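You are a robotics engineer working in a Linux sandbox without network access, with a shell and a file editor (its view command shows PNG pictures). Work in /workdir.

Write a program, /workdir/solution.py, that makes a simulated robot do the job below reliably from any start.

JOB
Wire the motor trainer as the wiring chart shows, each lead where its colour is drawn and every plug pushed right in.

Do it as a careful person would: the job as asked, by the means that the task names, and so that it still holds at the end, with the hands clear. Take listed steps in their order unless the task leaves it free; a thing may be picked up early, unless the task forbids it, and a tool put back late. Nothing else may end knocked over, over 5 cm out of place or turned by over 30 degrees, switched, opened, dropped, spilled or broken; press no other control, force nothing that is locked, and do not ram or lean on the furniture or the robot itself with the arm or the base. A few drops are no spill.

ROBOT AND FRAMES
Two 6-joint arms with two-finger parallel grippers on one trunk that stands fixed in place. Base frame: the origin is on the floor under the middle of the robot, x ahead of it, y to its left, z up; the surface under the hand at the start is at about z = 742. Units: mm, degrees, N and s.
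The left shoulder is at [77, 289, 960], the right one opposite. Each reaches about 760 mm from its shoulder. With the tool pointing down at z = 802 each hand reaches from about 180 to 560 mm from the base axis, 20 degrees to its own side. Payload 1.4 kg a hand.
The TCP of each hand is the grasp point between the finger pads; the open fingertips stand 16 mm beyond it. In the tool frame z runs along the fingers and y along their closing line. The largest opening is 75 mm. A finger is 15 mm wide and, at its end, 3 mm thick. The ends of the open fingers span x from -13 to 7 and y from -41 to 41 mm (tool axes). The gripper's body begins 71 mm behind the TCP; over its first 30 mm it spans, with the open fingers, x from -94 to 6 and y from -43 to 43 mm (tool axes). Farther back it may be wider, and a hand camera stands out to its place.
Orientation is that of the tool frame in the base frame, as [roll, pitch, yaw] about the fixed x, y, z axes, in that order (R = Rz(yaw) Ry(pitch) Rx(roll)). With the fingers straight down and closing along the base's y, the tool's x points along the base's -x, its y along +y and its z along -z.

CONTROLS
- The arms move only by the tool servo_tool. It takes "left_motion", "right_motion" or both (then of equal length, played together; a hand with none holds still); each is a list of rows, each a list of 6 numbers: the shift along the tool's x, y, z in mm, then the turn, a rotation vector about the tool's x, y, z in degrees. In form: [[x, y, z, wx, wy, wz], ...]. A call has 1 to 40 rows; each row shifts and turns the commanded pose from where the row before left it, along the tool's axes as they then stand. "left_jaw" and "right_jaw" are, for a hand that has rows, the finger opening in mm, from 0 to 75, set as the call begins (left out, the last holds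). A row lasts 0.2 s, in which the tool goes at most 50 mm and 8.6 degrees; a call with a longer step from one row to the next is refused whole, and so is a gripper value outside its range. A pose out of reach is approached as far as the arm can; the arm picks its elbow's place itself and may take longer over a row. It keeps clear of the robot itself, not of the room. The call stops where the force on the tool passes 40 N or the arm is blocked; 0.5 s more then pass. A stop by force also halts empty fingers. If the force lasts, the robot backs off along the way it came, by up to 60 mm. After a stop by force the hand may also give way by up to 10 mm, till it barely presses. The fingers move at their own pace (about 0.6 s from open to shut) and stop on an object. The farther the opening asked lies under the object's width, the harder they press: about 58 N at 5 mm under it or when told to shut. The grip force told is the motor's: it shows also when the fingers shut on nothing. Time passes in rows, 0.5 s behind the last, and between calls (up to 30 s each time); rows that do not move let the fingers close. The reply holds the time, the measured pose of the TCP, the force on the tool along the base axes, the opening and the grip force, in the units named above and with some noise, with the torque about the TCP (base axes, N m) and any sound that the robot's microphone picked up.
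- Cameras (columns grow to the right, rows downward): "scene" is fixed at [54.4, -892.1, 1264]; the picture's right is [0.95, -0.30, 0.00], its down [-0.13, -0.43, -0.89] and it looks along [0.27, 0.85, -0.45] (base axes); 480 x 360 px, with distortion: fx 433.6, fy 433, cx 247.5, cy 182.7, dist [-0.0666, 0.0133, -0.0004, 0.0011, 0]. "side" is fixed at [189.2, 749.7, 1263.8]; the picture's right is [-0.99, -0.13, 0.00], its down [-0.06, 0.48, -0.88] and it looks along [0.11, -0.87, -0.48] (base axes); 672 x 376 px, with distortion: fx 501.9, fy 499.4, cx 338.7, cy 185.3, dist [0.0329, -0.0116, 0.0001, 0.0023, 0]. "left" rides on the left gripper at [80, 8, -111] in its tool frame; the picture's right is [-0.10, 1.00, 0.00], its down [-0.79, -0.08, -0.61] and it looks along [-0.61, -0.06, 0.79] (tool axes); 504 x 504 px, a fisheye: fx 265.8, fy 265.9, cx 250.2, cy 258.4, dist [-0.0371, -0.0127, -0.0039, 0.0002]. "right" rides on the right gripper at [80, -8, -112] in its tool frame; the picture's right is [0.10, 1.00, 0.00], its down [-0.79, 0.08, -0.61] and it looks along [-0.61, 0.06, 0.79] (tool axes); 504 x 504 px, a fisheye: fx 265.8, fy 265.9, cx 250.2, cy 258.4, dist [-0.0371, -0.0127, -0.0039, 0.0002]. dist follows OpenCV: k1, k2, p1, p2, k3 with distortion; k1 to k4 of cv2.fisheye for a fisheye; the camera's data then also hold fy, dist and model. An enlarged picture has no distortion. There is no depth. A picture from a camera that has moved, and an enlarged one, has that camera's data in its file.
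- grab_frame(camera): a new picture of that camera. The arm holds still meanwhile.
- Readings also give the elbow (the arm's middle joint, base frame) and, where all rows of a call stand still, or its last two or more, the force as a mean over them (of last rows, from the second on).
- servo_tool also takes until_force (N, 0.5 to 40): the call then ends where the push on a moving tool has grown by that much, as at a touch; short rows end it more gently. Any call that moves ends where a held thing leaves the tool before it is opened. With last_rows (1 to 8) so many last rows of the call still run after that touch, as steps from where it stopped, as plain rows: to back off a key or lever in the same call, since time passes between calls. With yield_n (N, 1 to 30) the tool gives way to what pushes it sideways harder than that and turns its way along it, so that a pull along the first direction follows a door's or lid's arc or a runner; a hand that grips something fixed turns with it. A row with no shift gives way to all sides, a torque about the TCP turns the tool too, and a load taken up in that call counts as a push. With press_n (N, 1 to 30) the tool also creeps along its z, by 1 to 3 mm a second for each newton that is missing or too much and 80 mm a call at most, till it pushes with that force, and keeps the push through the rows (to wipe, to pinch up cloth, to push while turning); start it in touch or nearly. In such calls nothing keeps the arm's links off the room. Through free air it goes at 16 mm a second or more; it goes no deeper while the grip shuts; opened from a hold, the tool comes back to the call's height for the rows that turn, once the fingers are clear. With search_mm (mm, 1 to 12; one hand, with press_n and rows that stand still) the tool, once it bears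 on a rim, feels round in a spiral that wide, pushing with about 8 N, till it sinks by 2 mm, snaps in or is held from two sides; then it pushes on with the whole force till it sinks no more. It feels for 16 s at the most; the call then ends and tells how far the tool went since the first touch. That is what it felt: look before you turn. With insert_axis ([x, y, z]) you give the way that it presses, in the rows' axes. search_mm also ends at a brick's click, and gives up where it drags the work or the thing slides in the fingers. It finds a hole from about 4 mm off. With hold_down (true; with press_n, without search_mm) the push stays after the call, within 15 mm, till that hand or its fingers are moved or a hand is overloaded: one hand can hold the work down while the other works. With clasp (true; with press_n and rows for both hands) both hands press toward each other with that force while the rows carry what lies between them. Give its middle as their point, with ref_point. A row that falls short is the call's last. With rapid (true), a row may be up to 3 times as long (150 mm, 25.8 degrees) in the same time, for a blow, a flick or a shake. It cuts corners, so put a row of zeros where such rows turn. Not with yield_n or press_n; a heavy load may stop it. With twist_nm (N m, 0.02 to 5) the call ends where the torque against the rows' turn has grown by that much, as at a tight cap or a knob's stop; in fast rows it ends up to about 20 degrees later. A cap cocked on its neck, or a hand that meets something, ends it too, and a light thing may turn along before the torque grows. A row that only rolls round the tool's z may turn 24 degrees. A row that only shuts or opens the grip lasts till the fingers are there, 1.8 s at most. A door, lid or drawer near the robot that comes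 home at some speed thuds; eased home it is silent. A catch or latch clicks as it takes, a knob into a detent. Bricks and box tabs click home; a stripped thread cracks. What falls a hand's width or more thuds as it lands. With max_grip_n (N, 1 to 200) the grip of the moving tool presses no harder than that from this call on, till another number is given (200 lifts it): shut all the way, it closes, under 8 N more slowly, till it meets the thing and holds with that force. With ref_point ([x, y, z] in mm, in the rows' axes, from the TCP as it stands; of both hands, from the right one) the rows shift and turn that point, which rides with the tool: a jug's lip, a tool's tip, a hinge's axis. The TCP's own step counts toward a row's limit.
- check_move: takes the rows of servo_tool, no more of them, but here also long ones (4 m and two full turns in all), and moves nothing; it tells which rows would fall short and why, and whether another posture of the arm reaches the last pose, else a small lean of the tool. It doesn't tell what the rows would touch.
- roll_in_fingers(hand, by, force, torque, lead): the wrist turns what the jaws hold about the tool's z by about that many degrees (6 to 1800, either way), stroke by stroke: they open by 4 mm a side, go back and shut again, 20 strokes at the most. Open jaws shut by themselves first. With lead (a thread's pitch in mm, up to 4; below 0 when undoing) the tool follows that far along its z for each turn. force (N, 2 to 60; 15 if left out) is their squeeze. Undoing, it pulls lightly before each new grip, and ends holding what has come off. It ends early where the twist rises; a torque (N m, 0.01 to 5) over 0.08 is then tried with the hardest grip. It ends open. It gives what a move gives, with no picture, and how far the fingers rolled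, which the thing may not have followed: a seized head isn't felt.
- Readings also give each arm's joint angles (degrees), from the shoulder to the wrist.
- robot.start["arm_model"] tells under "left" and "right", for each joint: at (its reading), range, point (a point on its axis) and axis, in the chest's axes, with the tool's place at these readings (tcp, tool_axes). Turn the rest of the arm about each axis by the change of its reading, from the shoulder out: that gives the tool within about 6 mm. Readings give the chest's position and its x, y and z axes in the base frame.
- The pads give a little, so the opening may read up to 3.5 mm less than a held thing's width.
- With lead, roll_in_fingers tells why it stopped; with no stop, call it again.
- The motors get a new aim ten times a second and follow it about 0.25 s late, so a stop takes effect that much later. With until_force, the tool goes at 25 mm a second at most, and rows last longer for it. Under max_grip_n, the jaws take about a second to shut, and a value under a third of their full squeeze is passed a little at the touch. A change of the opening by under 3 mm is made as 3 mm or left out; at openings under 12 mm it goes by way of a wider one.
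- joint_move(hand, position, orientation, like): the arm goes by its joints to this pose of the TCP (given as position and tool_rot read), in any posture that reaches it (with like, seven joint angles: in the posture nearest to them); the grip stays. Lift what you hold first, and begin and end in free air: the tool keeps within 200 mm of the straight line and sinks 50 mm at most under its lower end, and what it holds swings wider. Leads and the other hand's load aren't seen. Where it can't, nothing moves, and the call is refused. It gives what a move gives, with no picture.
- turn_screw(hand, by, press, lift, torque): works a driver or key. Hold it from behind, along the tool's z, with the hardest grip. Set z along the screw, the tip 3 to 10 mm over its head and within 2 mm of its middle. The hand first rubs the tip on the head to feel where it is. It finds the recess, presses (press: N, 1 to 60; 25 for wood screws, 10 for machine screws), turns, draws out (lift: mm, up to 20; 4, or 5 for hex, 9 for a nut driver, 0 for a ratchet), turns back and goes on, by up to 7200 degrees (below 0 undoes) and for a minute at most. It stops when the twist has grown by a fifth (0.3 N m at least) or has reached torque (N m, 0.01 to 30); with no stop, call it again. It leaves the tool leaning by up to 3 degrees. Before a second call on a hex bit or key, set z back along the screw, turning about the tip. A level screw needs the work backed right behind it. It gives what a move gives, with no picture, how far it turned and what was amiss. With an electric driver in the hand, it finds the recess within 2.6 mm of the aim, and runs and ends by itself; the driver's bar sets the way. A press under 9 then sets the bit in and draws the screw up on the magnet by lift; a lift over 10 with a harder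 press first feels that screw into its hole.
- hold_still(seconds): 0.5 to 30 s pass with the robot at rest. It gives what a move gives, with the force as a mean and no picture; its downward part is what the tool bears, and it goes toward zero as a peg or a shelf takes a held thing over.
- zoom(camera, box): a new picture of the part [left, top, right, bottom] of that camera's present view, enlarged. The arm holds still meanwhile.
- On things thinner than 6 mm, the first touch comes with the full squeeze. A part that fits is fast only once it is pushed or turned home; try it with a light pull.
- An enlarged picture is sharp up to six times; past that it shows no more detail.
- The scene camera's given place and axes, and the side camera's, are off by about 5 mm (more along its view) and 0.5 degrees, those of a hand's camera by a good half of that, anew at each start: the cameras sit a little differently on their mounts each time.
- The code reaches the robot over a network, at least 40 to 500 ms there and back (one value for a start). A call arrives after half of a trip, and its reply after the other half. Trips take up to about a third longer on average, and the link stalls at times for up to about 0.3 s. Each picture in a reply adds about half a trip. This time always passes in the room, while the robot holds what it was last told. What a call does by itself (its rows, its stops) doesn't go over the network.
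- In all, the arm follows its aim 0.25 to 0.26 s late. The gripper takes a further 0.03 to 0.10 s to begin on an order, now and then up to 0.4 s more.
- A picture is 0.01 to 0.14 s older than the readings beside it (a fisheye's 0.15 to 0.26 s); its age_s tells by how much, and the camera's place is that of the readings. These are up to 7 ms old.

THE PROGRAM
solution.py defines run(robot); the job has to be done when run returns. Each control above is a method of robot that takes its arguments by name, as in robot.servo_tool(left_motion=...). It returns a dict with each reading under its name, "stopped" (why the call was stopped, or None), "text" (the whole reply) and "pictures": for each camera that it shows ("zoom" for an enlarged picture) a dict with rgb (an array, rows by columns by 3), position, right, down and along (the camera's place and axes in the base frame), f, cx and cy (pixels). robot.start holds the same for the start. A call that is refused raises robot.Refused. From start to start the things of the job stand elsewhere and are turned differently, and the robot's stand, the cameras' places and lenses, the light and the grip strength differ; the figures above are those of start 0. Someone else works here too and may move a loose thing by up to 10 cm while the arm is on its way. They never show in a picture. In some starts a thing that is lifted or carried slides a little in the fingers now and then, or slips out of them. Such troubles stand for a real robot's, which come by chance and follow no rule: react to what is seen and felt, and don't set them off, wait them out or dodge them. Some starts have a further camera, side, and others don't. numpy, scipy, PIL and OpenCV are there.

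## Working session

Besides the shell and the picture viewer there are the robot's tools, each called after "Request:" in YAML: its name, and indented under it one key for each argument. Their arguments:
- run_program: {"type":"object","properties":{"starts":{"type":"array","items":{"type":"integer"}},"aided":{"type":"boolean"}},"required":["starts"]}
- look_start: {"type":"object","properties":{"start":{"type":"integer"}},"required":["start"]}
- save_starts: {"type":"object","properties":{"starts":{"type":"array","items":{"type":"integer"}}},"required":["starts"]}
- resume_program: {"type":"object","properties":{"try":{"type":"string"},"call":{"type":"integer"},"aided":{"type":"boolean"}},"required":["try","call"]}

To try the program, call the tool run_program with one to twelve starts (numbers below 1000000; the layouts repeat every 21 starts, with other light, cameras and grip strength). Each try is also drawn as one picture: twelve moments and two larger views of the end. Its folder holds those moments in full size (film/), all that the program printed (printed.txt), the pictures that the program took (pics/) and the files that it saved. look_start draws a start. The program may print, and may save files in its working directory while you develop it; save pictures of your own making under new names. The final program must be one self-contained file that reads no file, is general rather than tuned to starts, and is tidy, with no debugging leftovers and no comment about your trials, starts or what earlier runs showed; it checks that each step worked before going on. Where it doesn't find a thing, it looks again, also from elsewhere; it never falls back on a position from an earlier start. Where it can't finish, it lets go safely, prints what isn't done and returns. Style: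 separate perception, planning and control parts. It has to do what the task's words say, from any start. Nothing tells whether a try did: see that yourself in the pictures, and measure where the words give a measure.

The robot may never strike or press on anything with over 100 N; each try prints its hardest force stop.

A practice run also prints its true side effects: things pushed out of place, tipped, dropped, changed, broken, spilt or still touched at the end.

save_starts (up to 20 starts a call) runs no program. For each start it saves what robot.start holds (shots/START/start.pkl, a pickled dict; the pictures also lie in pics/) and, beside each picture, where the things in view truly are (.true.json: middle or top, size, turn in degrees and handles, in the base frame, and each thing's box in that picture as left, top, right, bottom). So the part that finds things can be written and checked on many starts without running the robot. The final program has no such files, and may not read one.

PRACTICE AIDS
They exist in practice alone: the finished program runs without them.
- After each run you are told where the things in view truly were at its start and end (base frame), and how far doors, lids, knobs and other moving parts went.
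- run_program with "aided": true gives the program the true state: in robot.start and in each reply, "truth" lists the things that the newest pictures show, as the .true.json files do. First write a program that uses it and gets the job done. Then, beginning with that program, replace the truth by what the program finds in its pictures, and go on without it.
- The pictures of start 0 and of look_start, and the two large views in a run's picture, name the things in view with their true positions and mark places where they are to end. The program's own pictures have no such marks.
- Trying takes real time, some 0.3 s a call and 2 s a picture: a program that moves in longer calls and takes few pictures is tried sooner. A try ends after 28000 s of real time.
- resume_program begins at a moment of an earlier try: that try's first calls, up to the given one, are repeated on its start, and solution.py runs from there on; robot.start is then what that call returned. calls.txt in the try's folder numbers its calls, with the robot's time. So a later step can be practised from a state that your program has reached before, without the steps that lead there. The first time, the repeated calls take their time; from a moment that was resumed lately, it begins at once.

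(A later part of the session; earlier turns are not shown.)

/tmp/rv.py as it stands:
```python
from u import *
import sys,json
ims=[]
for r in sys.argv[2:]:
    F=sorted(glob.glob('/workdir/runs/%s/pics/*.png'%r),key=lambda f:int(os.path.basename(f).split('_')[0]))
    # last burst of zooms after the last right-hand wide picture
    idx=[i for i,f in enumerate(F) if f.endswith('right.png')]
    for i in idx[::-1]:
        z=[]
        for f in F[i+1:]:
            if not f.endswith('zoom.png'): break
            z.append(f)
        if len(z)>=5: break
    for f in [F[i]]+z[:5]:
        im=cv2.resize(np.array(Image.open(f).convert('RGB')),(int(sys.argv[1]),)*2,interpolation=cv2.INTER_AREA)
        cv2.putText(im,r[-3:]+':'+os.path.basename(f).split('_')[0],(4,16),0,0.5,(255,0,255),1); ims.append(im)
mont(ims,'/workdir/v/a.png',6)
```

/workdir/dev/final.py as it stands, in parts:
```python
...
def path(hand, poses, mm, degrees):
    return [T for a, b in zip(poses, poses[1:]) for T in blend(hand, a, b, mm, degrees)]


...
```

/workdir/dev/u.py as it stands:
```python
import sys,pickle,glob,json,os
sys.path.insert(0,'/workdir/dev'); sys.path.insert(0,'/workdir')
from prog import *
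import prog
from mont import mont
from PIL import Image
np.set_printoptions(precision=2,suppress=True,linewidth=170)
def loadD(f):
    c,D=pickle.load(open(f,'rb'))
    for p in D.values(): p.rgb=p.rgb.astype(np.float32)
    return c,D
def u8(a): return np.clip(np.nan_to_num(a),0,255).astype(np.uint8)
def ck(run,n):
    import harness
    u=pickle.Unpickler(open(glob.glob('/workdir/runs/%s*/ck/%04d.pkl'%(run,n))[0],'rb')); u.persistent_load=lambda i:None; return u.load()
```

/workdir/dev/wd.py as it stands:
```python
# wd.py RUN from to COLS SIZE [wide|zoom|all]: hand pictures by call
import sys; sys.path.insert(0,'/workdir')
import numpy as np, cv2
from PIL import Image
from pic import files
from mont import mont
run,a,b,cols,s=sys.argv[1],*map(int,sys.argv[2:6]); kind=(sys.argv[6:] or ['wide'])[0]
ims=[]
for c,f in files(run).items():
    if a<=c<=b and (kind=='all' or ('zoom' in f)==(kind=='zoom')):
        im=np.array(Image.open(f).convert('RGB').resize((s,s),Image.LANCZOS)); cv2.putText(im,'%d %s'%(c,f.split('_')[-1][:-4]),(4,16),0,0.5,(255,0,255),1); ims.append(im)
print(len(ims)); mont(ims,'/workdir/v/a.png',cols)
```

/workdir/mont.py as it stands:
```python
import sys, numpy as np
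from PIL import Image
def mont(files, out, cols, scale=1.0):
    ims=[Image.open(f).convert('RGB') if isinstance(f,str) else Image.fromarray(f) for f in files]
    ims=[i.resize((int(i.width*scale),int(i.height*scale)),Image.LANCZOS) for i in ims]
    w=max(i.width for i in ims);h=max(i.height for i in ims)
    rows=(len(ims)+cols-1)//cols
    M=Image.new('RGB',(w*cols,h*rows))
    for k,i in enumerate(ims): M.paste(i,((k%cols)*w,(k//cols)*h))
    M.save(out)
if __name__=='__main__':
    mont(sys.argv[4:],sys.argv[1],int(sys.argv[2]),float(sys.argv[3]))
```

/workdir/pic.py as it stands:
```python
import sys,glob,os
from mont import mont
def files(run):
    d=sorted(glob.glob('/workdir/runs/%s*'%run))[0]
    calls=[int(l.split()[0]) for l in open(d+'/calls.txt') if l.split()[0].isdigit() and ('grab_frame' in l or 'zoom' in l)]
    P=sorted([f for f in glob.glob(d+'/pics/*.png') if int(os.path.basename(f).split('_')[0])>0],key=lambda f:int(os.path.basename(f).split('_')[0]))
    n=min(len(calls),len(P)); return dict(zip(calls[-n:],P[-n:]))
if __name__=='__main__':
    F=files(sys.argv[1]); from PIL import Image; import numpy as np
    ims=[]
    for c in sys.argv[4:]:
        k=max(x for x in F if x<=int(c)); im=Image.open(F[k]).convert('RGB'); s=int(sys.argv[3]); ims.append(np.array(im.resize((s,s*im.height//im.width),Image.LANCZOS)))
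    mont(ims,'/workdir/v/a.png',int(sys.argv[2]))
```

Request:
run_program:
  starts: [229,230,231,232,233,234,235,236,237,238,239,240]

```text
start 229: the program ran to its end; ended at 1216 s after 748 calls; force stops 0; side effects: none; picture: runs/067_start229/film.png
truly, at the start (base frame, mm): red patch lead middle [204.0, 250.0, 745.0]; red plug middle [187.0, 154.0, 748.0], turned 3.0 degrees; red plug middle [228.0, 156.0, 748.0], turned 3.0 degrees; black patch lead middle [348.0, 255.0, 745.0]; black plug middle [301.0, 171.0, 748.0], turned -15.0 degrees; black plug middle [341.0, 158.0, 748.0], turned 159.0 degrees; yellow patch lead middle [415.0, 251.0, 745.0]; yellow plug middle [399.0, 155.0, 748.0], turned 4.0 degrees; yellow plug middle [441.0, 157.0, 748.0], turned 5.0 degrees; green patch lead middle [247.0, -406.0, 745.0]; green plug middle [224.0, -312.0, 748.0], turned 180.0 degrees; green plug middle [266.0, -311.0, 748.0], turned 2.0 degrees; blue patch lead middle [322.0, -393.0, 745.0]; blue plug middle [312.0, -297.0, 748.0], turned -6.0 degrees; blue plug middle [353.0, -302.0, 748.0], turned 173.0 degrees; orange patch lead middle [427.0, -385.0, 745.0]
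truly, at the end (base frame, mm): red patch lead middle [399.0, -50.0, 822.0]; red plug middle [395.0, -67.0, 803.0], turned 21.0 degrees; red plug middle [398.0, 29.0, 803.0], turned -135.0 degrees; black patch lead middle [345.0, -65.0, 835.0]; black plug middle [392.0, -10.0, 803.0], turned -3.0 degrees; black plug middle [351.0, -60.0, 803.0], turned -90.0 degrees; yellow patch lead middle [268.0, -1.0, 828.0]; yellow plug middle [292.0, -51.0, 803.0], turned 111.0 degrees; yellow plug middle [307.0, 44.0, 803.0], turned -89.0 degrees; green patch lead middle [261.0, -47.0, 880.0]; green plug middle [285.0, -96.0, 803.0], turned -41.0 degrees; green plug middle [301.0, 5.0, 803.0], turned -19.0 degrees; blue patch lead middle [320.0, -89.0, 857.0]; blue plug middle [387.0, -113.0, 803.0], turned -64.0 degrees; blue plug middle [276.0, -151.0, 803.0], turned -39.0 degrees; orange patch lead middle [309.0, -136.0, 881.0]

start 230: the program ran to its end; ended at 1320 s after 821 calls; force stops 1, the hardest at 40 N; side effects: none; picture: runs/067_start230/film.png
truly, at the start (base frame, mm): red patch lead middle [298.0, 197.0, 745.0]; red plug middle [321.0, 102.0, 748.0], turned 27.0 degrees; red plug middle [358.0, 121.0, 748.0], turned 27.0 degrees; black patch lead middle [436.0, 220.0, 745.0]; black plug middle [417.0, 125.0, 748.0], turned 3.0 degrees; black plug middle [459.0, 126.0, 748.0], turned 178.0 degrees; yellow patch lead middle [510.0, 216.0, 745.0]; yellow plug middle [541.0, 124.0, 748.0], turned 33.0 degrees; yellow plug middle [577.0, 146.0, 748.0], turned 33.0 degrees; green patch lead middle [311.0, -424.0, 745.0]; green plug middle [300.0, -327.0, 748.0], turned 173.0 degrees; green plug middle [342.0, -332.0, 748.0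], turned -5.0 degrees; blue patch lead middle [440.0, -405.0, 745.0]; blue plug middle [406.0, -314.0, 748.0], turned 8.0 degrees; blue plug middle [448.0, -308.0, 748.0], turned -173.0 degrees; orange patch lead middle [560.0, -388.0, 745.0]
truly, at the end (base frame, mm): red patch lead middle [514.0, -25.0, 833.0]; red plug middle [469.0, 25.0, 803.0], turned -129.0 degrees; red plug middle [481.0, -71.0, 803.0], turned -75.0 degrees; black patch lead middle [490.0, -61.0, 852.0]; black plug middle [437.0, -71.0, 803.0], turned 48.0 degrees; black plug middle [469.0, -15.0, 803.0], turned -32.0 degrees; yellow patch lead middle [337.0, -22.0, 849.0]; yellow plug middle [377.0, 25.0, 803.0], turned -88.0 degrees; yellow plug middle [377.0, -71.0, 803.0], turned -32.0 degrees; green patch lead middle [337.0, -57.0, 847.0]; green plug middle [377.0, -117.0, 803.0], turned 156.0 degrees; green plug middle [377.0, -15.0, 803.0], turned 173.0 degrees; blue patch lead middle [431.0, -110.0, 833.0]; blue plug middle [481.0, -117.0, 803.0], turned -141.0 degrees; blue plug middle [378.0, -173.0, 803.0], turned -137.0 degrees; orange patch lead middle [381.0, -146.0, 863.0]

start 231: the program ran to its end; ended at 1535 s after 953 calls; force stops 0; side effects: none; picture: runs/067_start231/film.png
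truly, at the start (base frame, mm): red patch lead middle [292.0, 246.0, 745.0]; red plug middle [250.0, 157.0, 748.0], turned 162.0 degrees; red plug middle [290.0, 151.0, 748.0], turned 164.0 degrees; black patch lead middle [350.0, 220.0, 745.0]; black plug middle [329.0, 127.0, 748.0], turned -4.0 degrees; black plug middle [370.0, 125.0, 748.0], turned 2.0 degrees; yellow patch lead middle [534.0, 247.0, 745.0]; yellow plug middle [467.0, 177.0, 748.0], turned -29.0 degrees; yellow plug middle [503.0, 155.0, 748.0], turned -29.0 degrees; green patch lead middle [274.0, -375.0, 745.0]; green plug middle [234.0, -287.0, 748.0], turned -169.0 degrees; green plug middle [275.0, -278.0, 748.0], turned 13.0 degrees; blue patch lead middle [358.0, -416.0, 745.0]; blue plug middle [352.0, -319.0, 748.0], turned -9.0 degrees; blue plug middle [394.0, -326.0, 748.0], turned 170.0 degrees; orange patch lead middle [425.0, -369.0, 745.0]
truly, at the end (base frame, mm): red patch lead middle [418.0, 3.0, 818.0]; red plug middle [415.0, 47.0, 803.0], turned -11.0 degrees; red plug middle [437.0, -47.0, 803.0], turned 161.0 degrees; black patch lead middle [392.0, -17.0, 829.0]; black plug middle [393.0, -52.0, 803.0], turned -128.0 degrees; black plug middle [419.0, 7.0, 803.0], turned -121.0 degrees; yellow patch lead middle [309.0, -37.0, 854.0]; yellow plug middle [334.0, -58.0, 803.0], turned 178.0 degrees; yellow plug middle [323.0, 37.0, 803.0], turned -87.0 degrees; green patch lead middle [290.0, -59.0, 864.0]; green plug middle [339.0, -104.0, 803.0], turned -33.0 degrees; green plug middle [328.0, -3.0, 803.0], turned -25.0 degrees; blue patch lead middle [411.0, -120.0, 827.0]; blue plug middle [442.0, -93.0, 803.0], turned 64.0 degrees; blue plug middle [345.0,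 -160.0, 803.0], turned -128.0 degrees; orange patch lead middle [353.0, -137.0, 868.0]

start 232: the program ran to its end; ended at 1553 s after 845 calls; force stops 0; side effects: none; picture: runs/067_start232/film.png
truly, at the start (base frame, mm): red patch lead middle [196.0, 220.0, 745.0]; red plug middle [195.0, 122.0, 748.0], turned 12.0 degrees; red plug middle [236.0, 131.0, 748.0], turned 12.0 degrees; black patch lead middle [311.0, 227.0, 745.0]; black plug middle [274.0, 138.0, 748.0], turned -8.0 degrees; black plug middle [315.0, 130.0, 748.0], turned 166.0 degrees; yellow patch lead middle [461.0, 249.0, 745.0]; yellow plug middle [430.0, 157.0, 748.0], turned -5.0 degrees; yellow plug middle [471.0, 153.0, 748.0], turned -4.0 degrees; green patch lead middle [226.0, -417.0, 745.0]; green plug middle [210.0, -321.0, 748.0], turned 176.0 degrees; green plug middle [252.0, -324.0, 748.0], turned -3.0 degrees; blue patch lead middle [289.0, -407.0, 745.0]; blue plug middle [286.0, -310.0, 748.0], turned -10.0 degrees; blue plug middle [328.0, -318.0, 748.0], turned 169.0 degrees; orange patch lead middle [418.0, -384.0, 745.0]
truly, at the end (base frame, mm): red patch lead middle [398.0, -49.0, 822.0]; red plug middle [385.0, -66.0, 803.0], turned 12.0 degrees; red plug middle [387.0, 30.0, 803.0], turned -136.0 degrees; black patch lead middle [373.0, -55.0, 825.0]; black plug middle [382.0, -9.0, 803.0], turned -7.0 degrees; black plug middle [342.0, -60.0, 803.0], turned 64.0 degrees; yellow patch lead middle [255.0, -4.0, 833.0]; yellow plug middle [282.0, -51.0, 803.0], turned 101.0 degrees; yellow plug middle [296.0, 44.0, 803.0], turned -78.0 degrees; green patch lead middle [267.0, -34.0, 828.0]; green plug middle [291.0, 4.0,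 803.0], turned 127.0 degrees; green plug middle [276.0, -97.0, 803.0], turned -35.0 degrees; blue patch lead middle [308.0, -98.0, 870.0]; blue plug middle [268.0, -152.0, 803.0], turned -44.0 degrees; blue plug middle [379.0, -112.0, 803.0], turned 119.0 degrees; orange patch lead middle [295.0, -138.0, 882.0]

start 233: the program ran to its end; ended at 1412 s after 809 calls; force stops 0; side effects: none; picture: runs/067_start233/film.png
truly, at the start (base frame, mm): red patch lead middle [311.0, 361.0, 745.0]; red plug middle [314.0, 264.0, 748.0], turned 15.0 degrees; red plug middle [354.0, 274.0, 748.0], turned 15.0 degrees; black patch lead middle [442.0, 322.0, 745.0]; black plug middle [418.0, 228.0, 748.0], turned 0.0 degrees; black plug middle [460.0, 227.0, 748.0], turned 174.0 degrees; yellow patch lead middle [507.0, 318.0, 745.0]; yellow plug middle [509.0, 221.0, 748.0], turned 15.0 degrees; yellow plug middle [550.0, 231.0, 748.0], turned 15.0 degrees; green patch lead middle [335.0, -299.0, 745.0]; green plug middle [296.0, -210.0, 748.0], turned -170.0 degrees; green plug middle [337.0, -203.0, 748.0], turned 12.0 degrees; blue patch lead middle [401.0, -311.0, 745.0]; blue plug middle [381.0, -216.0, 748.0], turned 0.0 degrees; blue plug middle [423.0, -216.0, 748.0], turned 179.0 degrees; orange patch lead middle [491.0, -317.0, 745.0]
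truly, at the end (base frame, mm): red patch lead middle [512.0, 48.0, 820.0]; red plug middle [498.0, 127.0, 803.0], turned 56.0 degrees; red plug middle [502.0, 31.0, 803.0], turned -59.0 degrees; black patch lead middle [492.0, 23.0, 835.0]; black plug middle [494.0, 88.0, 803.0], turned 11.0 degrees; black plug middle [458.0, 35.0, 803.0], turned 31.0 degrees; yellow patch lead middle [363.0, 86.0, 848.0]; yellow plug middle [398.0, 40.0, 803.0], turned -166.0 degrees; yellow plug middle [406.0, 135.0, 803.0], turned -85.0 degrees; green patch lead middle [355.0, 57.0, 853.0]; green plug middle [394.0, -6.0, 803.0], turned -56.0 degrees; green plug middle [403.0, 95.0, 803.0], turned -88.0 degrees; blue patch lead middle [435.0, 0.0, 863.0]; blue plug middle [389.0, -62.0, 803.0], turned -163.0 degrees; blue plug middle [498.0, -15.0, 803.0], turned 173.0 degrees; orange patch lead middle [415.0, -49.0, 881.0]

start 234: the program ran to its end; ended at 1302 s after 789 calls; force stops 0; side effects: none; picture: runs/067_start234/film.png
truly, at the start (base frame, mm): red patch lead middle [320.0, 318.0, 745.0]; red plug middle [308.0, 222.0, 748.0], turned 6.0 degrees; red plug middle [349.0, 226.0, 748.0], turned 6.0 degrees; black patch lead middle [421.0, 268.0, 745.0]; black plug middle [388.0, 177.0, 748.0], turned -6.0 degrees; black plug middle [429.0, 172.0, 748.0], turned 169.0 degrees; yellow patch lead middle [545.0, 288.0, 745.0]; yellow plug middle [499.0, 203.0, 748.0], turned -14.0 degrees; yellow plug middle [539.0, 192.0, 748.0], turned -14.0 degrees; green patch lead middle [377.0, -335.0, 746.0]; green plug middle [316.0, -252.0, 748.0], turned 25.0 degrees; green plug middle [359.0, -247.0, 748.0], turned 28.0 degrees; blue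 patch lead middle [429.0, -326.0, 746.0]; blue plug middle [400.0, -241.0, 748.0], turned -140.0 degrees; blue plug middle [438.0, -222.0, 748.0], turned -175.0 degrees; orange patch lead middle [515.0, -321.0, 745.0]
truly, at the end (base frame, mm): red patch lead middle [466.0, 12.0, 821.0]; red plug middle [457.0, -8.0, 803.0], turned -3.0 degrees; red plug middle [451.0, 88.0, 803.0], turned -134.0 degrees; black patch lead middle [464.0, 0.0, 840.0]; black plug middle [413.0, -6.0, 803.0], turned 88.0 degrees; black plug middle [448.0, 48.0, 803.0], turned -22.0 degrees; yellow patch lead middle [336.0, 55.0, 835.0]; yellow plug middle [353.0, -2.0, 803.0], turned 117.0 degrees; yellow plug middle [359.0, 94.0, 803.0], turned -84.0 degrees; green patch lead middle [307.0, -3.0, 861.0]; green plug middle [350.0, -48.0, 803.0], turned -35.0 degrees; green plug middle [357.0, 54.0, 803.0], turned 160.0 degrees; blue patch lead middle [385.0, -39.0, 859.0]; blue plug middle [347.0, -104.0, 803.0], turned -146.0 degrees; blue plug middle [454.0, -54.0, 803.0], turned 142.0 degrees; orange patch lead middle [387.0, -124.0, 882.0]

start 235: the program ran to its end; ended at 1442 s after 836 calls; force stops 0; side effects: none; picture: runs/067_start235/film.png
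truly, at the start (base frame, mm): red patch lead middle [311.0, 260.0, 745.0]; red plug middle [293.0, 164.0, 748.0], turned 3.0 degrees; red plug middle [335.0, 165.0, 748.0], turned 3.0 degrees; black patch lead middle [448.0, 214.0, 745.0]; black plug middle [405.0, 128.0, 748.0], turned -12.0 degrees; black plug middle [446.0, 118.0, 748.0], turned 163.0 degrees; yellow patch lead middle [525.0, 263.0, 745.0]; yellow plug middle [507.0, 167.0, 748.0], turned 3.0 degrees; yellow plug middle [549.0, 169.0, 748.0], turned 4.0 degrees; green patch lead middle [366.0, -405.0, 746.0]; green plug middle [321.0, -316.0, 748.0], turned 16.0 degrees; green plug middle [355.0, -312.0, 748.0], turned 18.0 degrees; blue patch lead middle [415.0, -380.0, 747.0]; blue plug middle [400.0, -286.0, 748.0], turned -1.0 degrees; blue plug middle [441.0, -285.0, 748.0], turned -5.0 degrees; orange patch lead middle [522.0, -422.0, 745.0]
truly, at the end (base frame, mm): red patch lead middle [506.0, -18.0, 825.0]; red plug middle [479.0, -57.0, 803.0], turned 47.0 degrees; red plug middle [462.0, 38.0, 803.0], turned -143.0 degrees; black patch lead middle [407.0, -16.0, 842.0]; black plug middle [435.0, -59.0, 803.0], turned -10.0 degrees; black plug middle [464.0, -2.0, 803.0], turned 3.0 degrees; yellow patch lead middle [337.0, -17.0, 854.0]; yellow plug middle [375.0, -62.0, 803.0], turned 134.0 degrees; yellow plug middle [370.0, 33.0, 803.0], turned -10.0 degrees; green patch lead middle [333.0, -49.0, 852.0]; green plug middle [377.0, -108.0, 803.0], turned -43.0 degrees; green plug middle [372.0, -7.0, 803.0], turned -171.0 degrees; blue patch lead middle [433.0, -157.0, 848.0]; blue plug middle [380.0, -164.0, 803.0], turned 5.0 degrees; blue plug middle [481.0, -103.0,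 803.0], turned 72.0 degrees; orange patch lead middle [383.0, -139.0, 866.0]

start 236: the program ran to its end; ended at 1687 s after 961 calls; force stops 0; side effects: none; picture: runs/067_start236/film.png
truly, at the start (base frame, mm): red patch lead middle [413.0, 271.0, 745.0]; red plug middle [416.0, 174.0, 748.0], turned 15.0 degrees; red plug middle [456.0, 184.0, 748.0], turned 15.0 degrees; black patch lead middle [527.0, 281.0, 745.0]; black plug middle [507.0, 186.0, 748.0], turned 2.0 degrees; black plug middle [549.0, 186.0, 748.0], turned 176.0 degrees; yellow patch lead middle [699.0, 265.0, 745.0]; yellow plug middle [665.0, 174.0, 748.0], turned -6.0 degrees; yellow plug middle [706.0, 169.0, 748.0], turned -6.0 degrees; green patch lead middle [457.0, -347.0, 747.0]; green plug middle [422.0, -255.0, 748.0], turned -170.0 degrees; green plug middle [462.0, -252.0, 748.0], turned -173.0 degrees; blue patch lead middle [508.0, -361.0, 746.0]; blue plug middle [497.0, -266.0, 748.0], turned 177.0 degrees; blue plug middle [539.0, -268.0, 748.0], turned 173.0 degrees; orange patch lead middle [605.0, -366.0, 745.0]
truly, at the end (base frame, mm): red patch lead middle [535.0, 6.0, 816.0]; red plug middle [531.0, 86.0, 803.0], turned 46.0 degrees; red plug middle [554.0, -7.0, 803.0], turned 4.0 degrees; black patch lead middle [541.0, -18.0, 834.0]; black plug middle [511.0, -13.0, 803.0], turned -150.0 degrees; black plug middle [536.0, 47.0, 803.0], turned -12.0 degrees; yellow patch lead middle [452.0, 58.0, 862.0]; yellow plug middle [439.0, 75.0, 803.0], turned -27.0 degrees; yellow plug middle [451.0, -20.0, 803.0], turned -30.0 degrees; green patch lead middle [416.0, -4.0, 828.0]; green plug middle [444.0, 36.0, 803.0], turned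 175.0 degrees; green plug middle [457.0, -66.0, 803.0], turned 149.0 degrees; blue patch lead middle [492.0, -58.0, 829.0]; blue plug middle [463.0, -121.0, 803.0], turned 55.0 degrees; blue plug middle [560.0, -53.0, 803.0], turned -169.0 degrees; orange patch lead middle [456.0, -94.0, 855.0]

start 237: the program ran to its end; ended at 1384 s after 849 calls; force stops 0; side effects: none; picture: runs/067_start237/film.png
truly, at the start (base frame, mm): red patch lead middle [325.0, 331.0, 745.0]; red plug middle [326.0, 234.0, 748.0], turned 14.0 degrees; red plug middle [367.0, 243.0, 748.0], turned 14.0 degrees; black patch lead middle [442.0, 334.0, 745.0]; black plug middle [408.0, 243.0, 748.0], turned -6.0 degrees; black plug middle [449.0, 237.0, 748.0], turned 168.0 degrees; yellow patch lead middle [557.0, 331.0, 745.0]; yellow plug middle [517.0, 242.0, 748.0], turned -10.0 degrees; yellow plug middle [558.0, 234.0, 748.0], turned -10.0 degrees; green patch lead middle [390.0, -275.0, 746.0]; green plug middle [317.0, -211.0, 748.0], turned 36.0 degrees; green plug middle [351.0, -186.0, 748.0], turned 36.0 degrees; blue patch lead middle [415.0, -285.0, 746.0]; blue plug middle [404.0, -188.0, 748.0], turned -175.0 degrees; blue plug middle [447.0, -194.0, 748.0], turned 174.0 degrees; orange patch lead middle [501.0, -320.0, 745.0]
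truly, at the end (base frame, mm): red patch lead middle [504.0, 65.0, 819.0]; red plug middle [482.0, 36.0, 803.0], turned 2.0 degrees; red plug middle [480.0, 132.0, 803.0], turned -101.0 degrees; black patch lead middle [445.0, 65.0, 846.0]; black plug middle [438.0, 40.0, 803.0], turned -11.0 degrees; black plug middle [476.0, 93.0, 803.0], turned -17.0 degrees; yellow patch lead middle [353.0, 91.0, 833.0]; yellow plug middle [379.0, 46.0, 803.0], turned 123.0 degrees; yellow plug middle [388.0, 142.0, 803.0], turned -83.0 degrees; green patch lead middle [412.0, 42.0, 839.0]; green plug middle [374.0, 1.0, 803.0], turned 122.0 degrees; green plug middle [384.0, 102.0, 803.0], turned -150.0 degrees; blue patch lead middle [409.0, 1.0, 866.0]; blue plug middle [368.0, -55.0, 803.0], turned -32.0 degrees; blue plug middle [477.0, -10.0, 803.0], turned 123.0 degrees; orange patch lead middle [408.0, -57.0, 881.0]

start 238: the program ran to its end; ended at 1388 s after 715 calls; force stops 0; side effects: none; picture: runs/067_start238/film.png
truly, at the start (base frame, mm): red patch lead middle [258.0, 338.0, 745.0]; red plug middle [235.0, 244.0, 748.0], turned -1.0 degrees; red plug middle [277.0, 243.0, 748.0], turned -1.0 degrees; black patch lead middle [360.0, 355.0, 745.0]; black plug middle [344.0, 260.0, 748.0], turned 5.0 degrees; black plug middle [386.0, 262.0, 748.0], turned 179.0 degrees; yellow patch lead middle [503.0, 325.0, 745.0]; yellow plug middle [468.0, 235.0, 748.0], turned -7.0 degrees; yellow plug middle [509.0, 228.0, 748.0], turned -7.0 degrees; green patch lead middle [313.0, -320.0, 745.0]; green plug middle [272.0, -232.0, 748.0], turned -169.0 degrees; green plug middle [313.0, -223.0, 748.0], turned 13.0 degrees; blue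 patch lead middle [401.0, -288.0, 745.0]; blue plug middle [361.0, -199.0, 748.0], turned 12.0 degrees; blue plug middle [402.0, -191.0, 748.0], turned -169.0 degrees; orange patch lead middle [480.0, -286.0, 745.0]
truly, at the end (base frame, mm): red patch lead middle [395.0, 66.0, 829.0]; red plug middle [406.0, 41.0, 803.0], turned -2.0 degrees; red plug middle [392.0, 137.0, 803.0], turned -132.0 degrees; black patch lead middle [412.0, 36.0, 830.0]; black plug middle [362.0, 41.0, 803.0], turned 103.0 degrees; black plug middle [393.0, 97.0, 803.0], turned -147.0 degrees; yellow patch lead middle [269.0, 82.0, 836.0]; yellow plug middle [302.0, 40.0, 803.0], turned 134.0 degrees; yellow plug middle [300.0, 135.0, 803.0], turned -57.0 degrees; green patch lead middle [261.0, 50.0, 869.0]; green plug middle [303.0, -6.0, 803.0], turned -28.0 degrees; green plug middle [301.0, 96.0, 803.0], turned -55.0 degrees; blue patch lead middle [337.0, 5.0, 862.0]; blue plug middle [304.0, -62.0, 803.0], turned -138.0 degrees; blue plug middle [407.0, -5.0, 803.0], turned 129.0 degrees; orange patch lead middle [349.0, -81.0, 880.0]

start 239: the program ran to its end; ended at 1647 s after 1053 calls; force stops 0; side effects: none; picture: runs/067_start239/film.png
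truly, at the start (base frame, mm): red patch lead middle [248.0, 224.0, 745.0]; red plug middle [217.0, 132.0, 748.0], turned -5.0 degrees; red plug middle [259.0, 128.0, 748.0], turned -6.0 degrees; black patch lead middle [307.0, 225.0, 745.0]; black plug middle [299.0, 129.0, 748.0], turned 9.0 degrees; black plug middle [341.0, 135.0, 748.0], turned -176.0 degrees; yellow patch lead middle [431.0, 243.0, 745.0]; yellow plug middle [419.0, 147.0, 748.0], turned 7.0 degrees; yellow plug middle [460.0, 151.0, 748.0], turned 7.0 degrees; green patch lead middle [248.0, -383.0, 745.0]; green plug middle [226.0, -288.0, 748.0], turned 180.0 degrees; green plug middle [268.0, -288.0, 748.0], turned 2.0 degrees; blue patch lead middle [339.0, -406.0, 745.0]; blue plug middle [319.0, -311.0, 748.0], turned 0.0 degrees; blue plug middle [361.0, -311.0, 748.0], turned 179.0 degrees; orange patch lead middle [400.0, -369.0, 745.0]
truly, at the end (base frame, mm): red patch lead middle [418.0, 6.0, 845.0]; red plug middle [382.0, -53.0, 803.0], turned 169.0 degrees; red plug middle [366.0, 42.0, 803.0], turned -160.0 degrees; black patch lead middle [323.0, -8.0, 831.0]; black plug middle [368.0, 3.0, 803.0], turned -132.0 degrees; black plug middle [338.0, -55.0, 803.0], turned -95.0 degrees; yellow patch lead middle [248.0, -16.0, 849.0]; yellow plug middle [278.0, -58.0, 803.0], turned 111.0 degrees; yellow plug middle [274.0, 38.0, 803.0], turned -126.0 degrees; green patch lead middle [310.0, -60.0, 845.0]; green plug middle [281.0, -104.0, 803.0], turned -26.0 degrees; green plug middle [276.0, -2.0, 803.0], turned -14.0 degrees; blue patch lead middle [327.0, -154.0, 844.0]; blue plug middle [385.0, -99.0, 803.0], turned -104.0 degrees; blue plug middle [284.0, -160.0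, 803.0], turned -149.0 degrees; orange patch lead middle [290.0, -123.0, 843.0]

start 240: the program ran to its end; ended at 1249 s after 752 calls; force stops 0; side effects: none; picture: runs/067_start240/film.png
truly, at the start (base frame, mm): red patch lead middle [462.0, 220.0, 745.0]; red plug middle [427.0, 129.0, 748.0], turned -8.0 degrees; red plug middle [468.0, 123.0, 748.0], turned -8.0 degrees; black patch lead middle [541.0, 231.0, 745.0]; black plug middle [508.0, 140.0, 748.0], turned -6.0 degrees; black plug middle [550.0, 135.0, 748.0], turned 169.0 degrees; yellow patch lead middle [684.0, 214.0, 745.0]; yellow plug middle [653.0, 122.0, 748.0], turned -4.0 degrees; yellow plug middle [695.0, 118.0, 748.0], turned -4.0 degrees; green patch lead middle [459.0, -378.0, 745.0]; green plug middle [397.0, -303.0, 748.0], turned -157.0 degrees; green plug middle [435.0, -284.0, 748.0], turned 29.0 degrees; blue patch lead middle [540.0, -423.0, 746.0]; blue plug middle [519.0, -327.0, 748.0], turned 0.0 degrees; blue plug middle [561.0, -329.0, 748.0], turned -1.0 degrees; orange patch lead middle [580.0, -384.0, 745.0]
truly, at the end (base frame, mm): red patch lead middle [578.0, -3.0, 859.0]; red plug middle [540.0, -58.0, 803.0], turned 66.0 degrees; red plug middle [523.0, 37.0, 803.0], turned 13.0 degrees; black patch lead middle [519.0, -69.0, 834.0]; black plug middle [496.0, -61.0, 803.0], turned -149.0 degrees; black plug middle [525.0, -3.0, 803.0], turned -60.0 degrees; yellow patch lead middle [398.0, -22.0, 868.0]; yellow plug middle [431.0, 32.0, 803.0], turned -20.0 degrees; yellow plug middle [437.0, -64.0, 803.0], turned -15.0 degrees; green patch lead middle [475.0, -51.0, 824.0]; green plug middle [433.0, -8.0, 803.0],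 turned 28.0 degrees; green plug middle [439.0, -110.0, 803.0], turned -148.0 degrees; blue patch lead middle [480.0, -101.0, 854.0]; blue plug middle [543.0, -104.0, 803.0], turned -65.0 degrees; blue plug middle [442.0, -166.0, 803.0], turned -137.0 degrees; orange patch lead middle [484.0, -161.0, 878.0]
```

```bash
cd /workdir; wc -c runs/067_start*/printed.txt | tail -13; cat dev/rv.py; cd dev; python3 rv.py 200 $(cd ../runs; ls -d 067_start*)
```

```text
0 runs/067_start229/printed.txt
0 runs/067_start230/printed.txt
0 runs/067_start231/printed.txt
0 runs/067_start232/printed.txt
0 runs/067_start233/printed.txt
0 runs/067_start234/printed.txt
0 runs/067_start235/printed.txt
0 runs/067_start236/printed.txt
0 runs/067_start237/printed.txt
0 runs/067_start238/printed.txt
0 runs/067_start239/printed.txt
0 runs/067_start240/printed.txt
0 total
# rv.py SIZE RUN...: the last close-ups with an orange plug in their middle, and the last wide picture before them
import sys,glob; sys.path.insert(0,'/workdir')
import numpy as np, cv2
from PIL import Image
from pic import files
from mont import mont
s=int(sys.argv[1]); ims=[]
for pat in sys.argv[2:]:
  for d in sorted(glob.glob('/workdir/runs/'+pat+'*')):
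    run=d.split('/')[-1]; F=list(files(run).items()); got=[]; wide=None
    for i in range(len(F)-1,max(0,len(F)-45),-1):
        c,f=F[i]
        if 'zoom' not in f: continue
        im=np.array(Image.open(f).convert('RGB')); h=im.shape[0]//2; m=im[h-25:h+25,h-25:h+25].reshape(-1,3).astype(float); m/=m.sum(1,keepdims=True)+1
        if ((m[:,0]>0.47)&(m[:,1]>0.26)&(m[:,1]<0.36)&(m[:,2]<0.2)).mean()>0.4 and len(got)<2:
            got.append((c,f)); wide=wide or next(x for x in F[i::-1] if 'zoom' not in x[1])
    for c,f in ([wide or F[-1]]+got[::-1]+[F[-1]]*2)[:3]:
        im=np.array(Image.open(f).convert('RGB').resize((s,s),Image.LANCZOS)); cv2.putText(im,'%s:%d/%d'%(run.split('start')[1],c,F[-1][0]),(4,16),0,0.5,(255,0,255),1); ims.append(im)
mont(ims,'/workdir/v/a.png',6)
```

View /workdir/v/a.png

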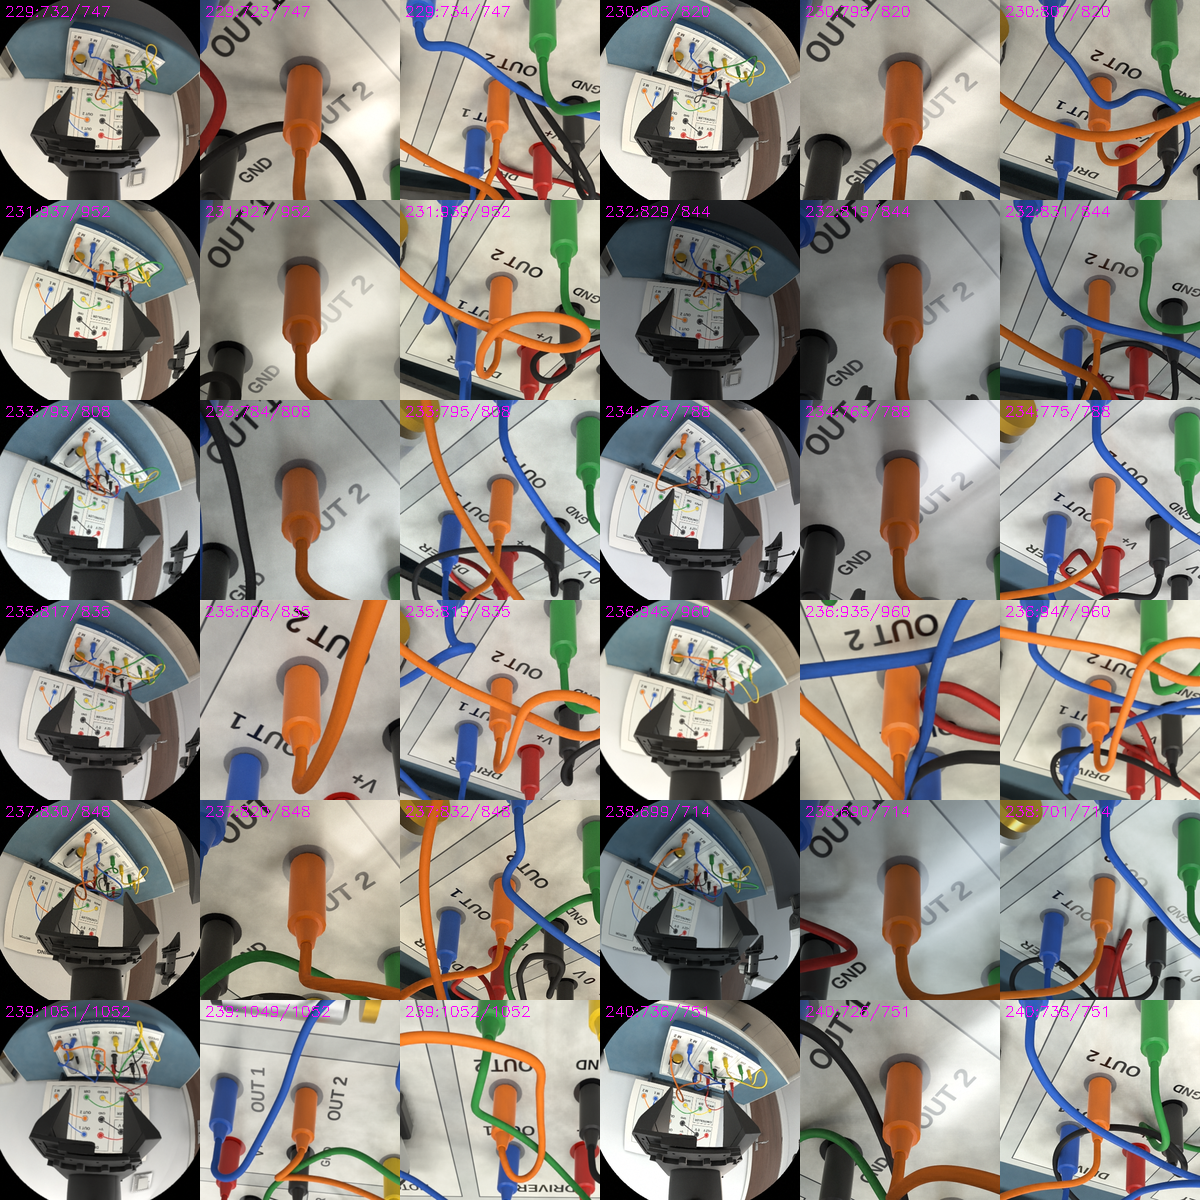

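```bash
cd /workdir/dev; cat > m2.py <<'E'
import sys,glob,json; sys.path.insert(0,'/workdir')
import numpy as np, cv2
from PIL import Image
from pic import files
from mont import mont
ims=[]
for d in sorted(glob.glob('/workdir/runs/067_start*')):
    run=d.split('/')[-1]; F=list(files(run).items())
    # last run of five close-ups after a right-hand picture
    i=max(i for i in range(len(F)-5) if 'right' in F[i][1].split('/')[-1] and all('zoom' in F[i+k][1] for k in range(1,6)))
    c,f=F[i+5]
    im=np.array(Image.open(f).convert('RGB').resize((220,220),Image.LANCZOS)); cv2.putText(im,'%s:%d'%(run[9:],c),(4,16),0,0.5,(255,0,255),1); ims.append(im)
mont(ims,'/workdir/v/a.png',6)
E
python3 m2.py; ls ../runs/067_start230; grep -v "servo_tool$\|grab_frame$\|zoom$" ../runs/067_start23[0-9]/calls.txt | head
```

```text
calls.txt
film
film.png
pics
printed.txt
solution.py
```

View /workdir/v/a.png

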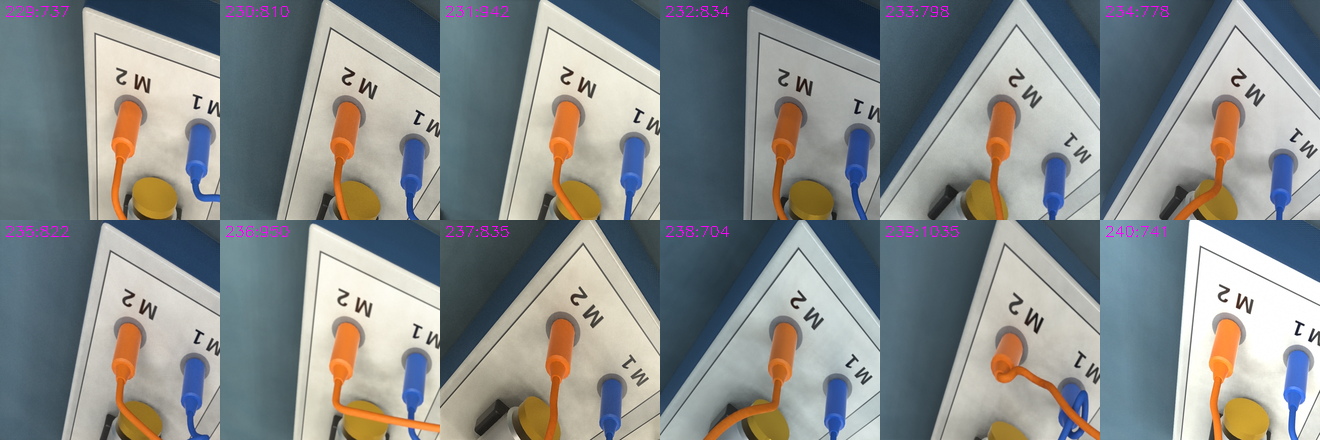

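View /workdir/runs/067_start230/film.png

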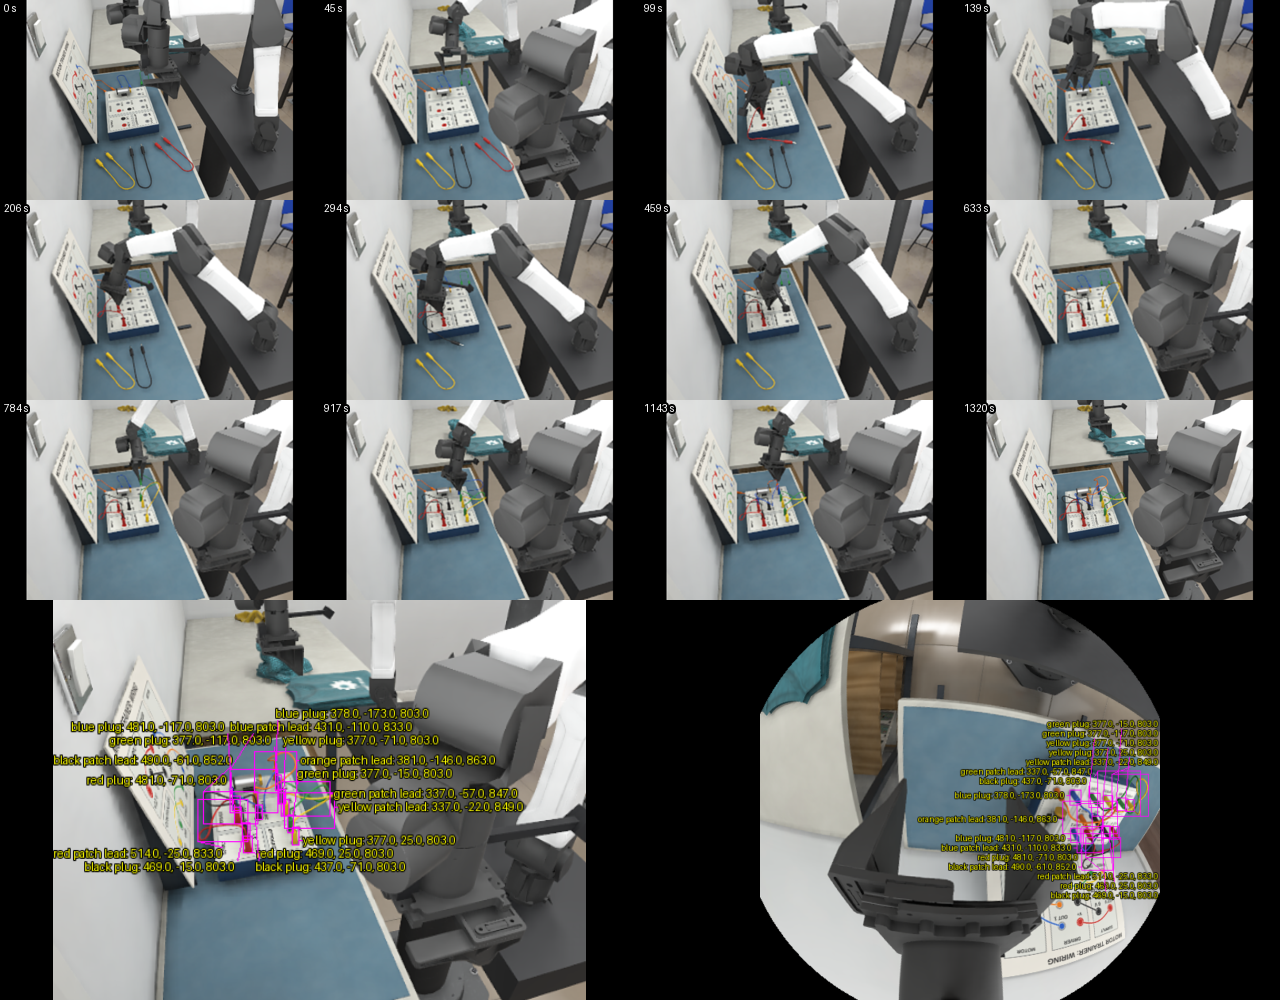

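```bash
cd /workdir; cmp solution.py runs/067_start240/solution.py && echo same; grep -nE "note\(|dump\(|#dev|checkpoint|open\(|pickle|truth|print\(|\btrial|start [0-9]" solution.py; sed -n 1,24p solution.py; cd dev; python3 wd.py 067_start239 0 1020 12 112 zoom; cp ../v/a.png ../v/b.png; python3 wd.py 067_start230 0 800 12 112 zoom
```

```text
same
2439:        print("Not done:", fault)
"""Wires the motor trainer as its chart shows.

Each plug is pinched near its rear end, swung pin-down in a light grip against a wall of the
trainer, lined up over its socket by the hand's camera and pushed in until it snaps home.

Units are mm, degrees and N. Poses are 4 x 4 matrices. The panel frame lies in the middle of
the trainer's top: x to the right, y away from the robot, z up.
"""
import contextlib
import copy
import functools
import itertools
import re
from dataclasses import dataclass

import cv2
import numpy as np
from scipy.optimize import least_squares, linear_sum_assignment
from scipy.spatial.transform import Rotation

# ---------------------------------------------------------------------------------------------
# Dimensions of the things
# ---------------------------------------------------------------------------------------------

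93
71
```

View /workdir/v/b.png

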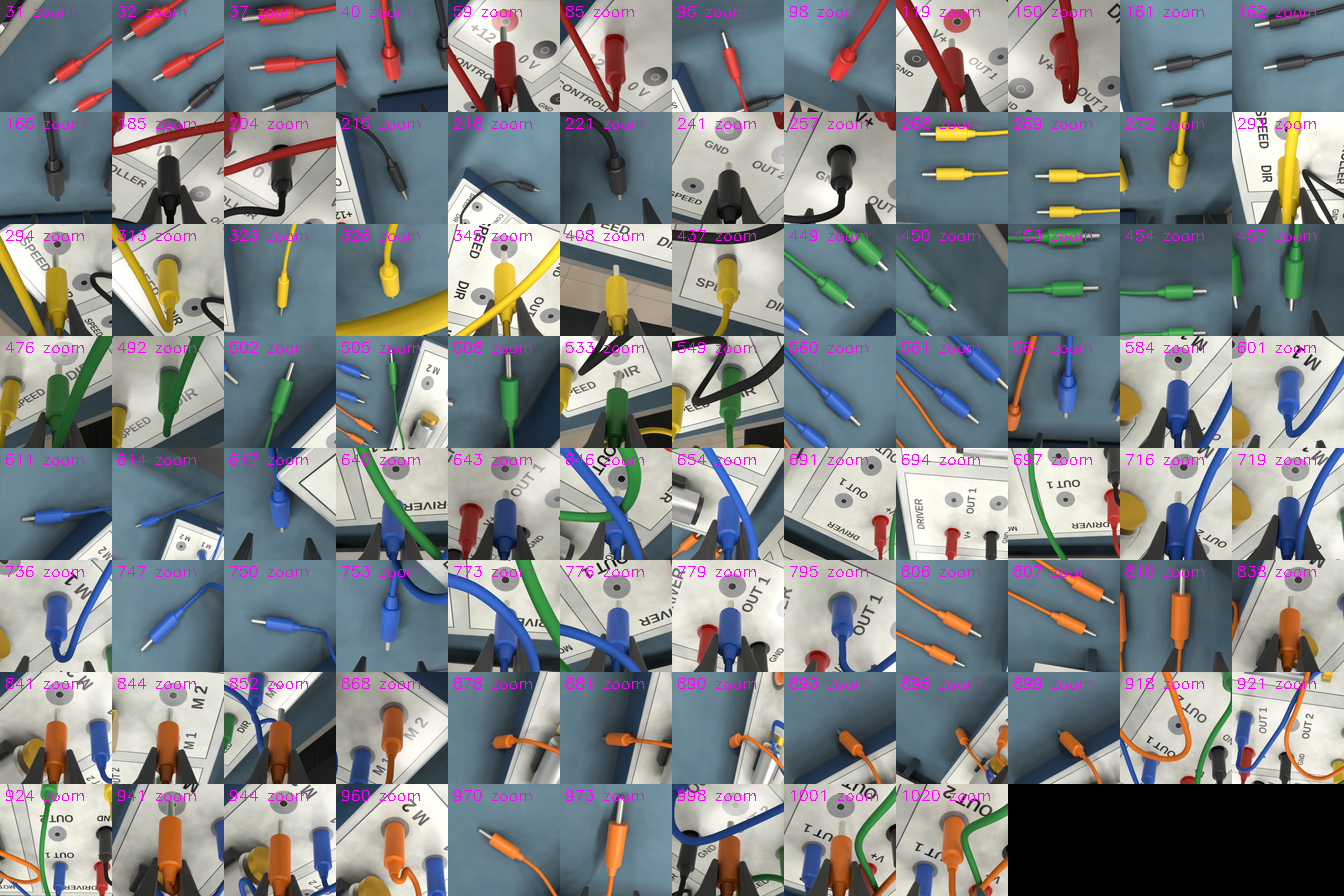

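View /workdir/v/a.png

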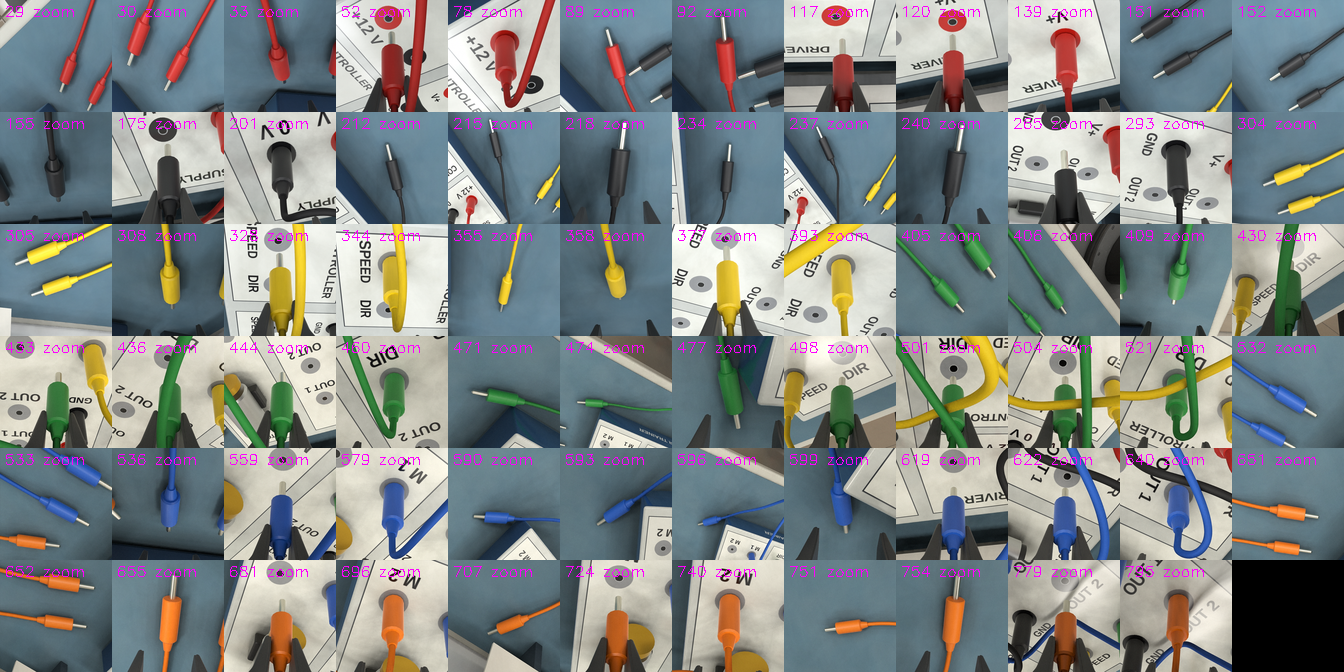

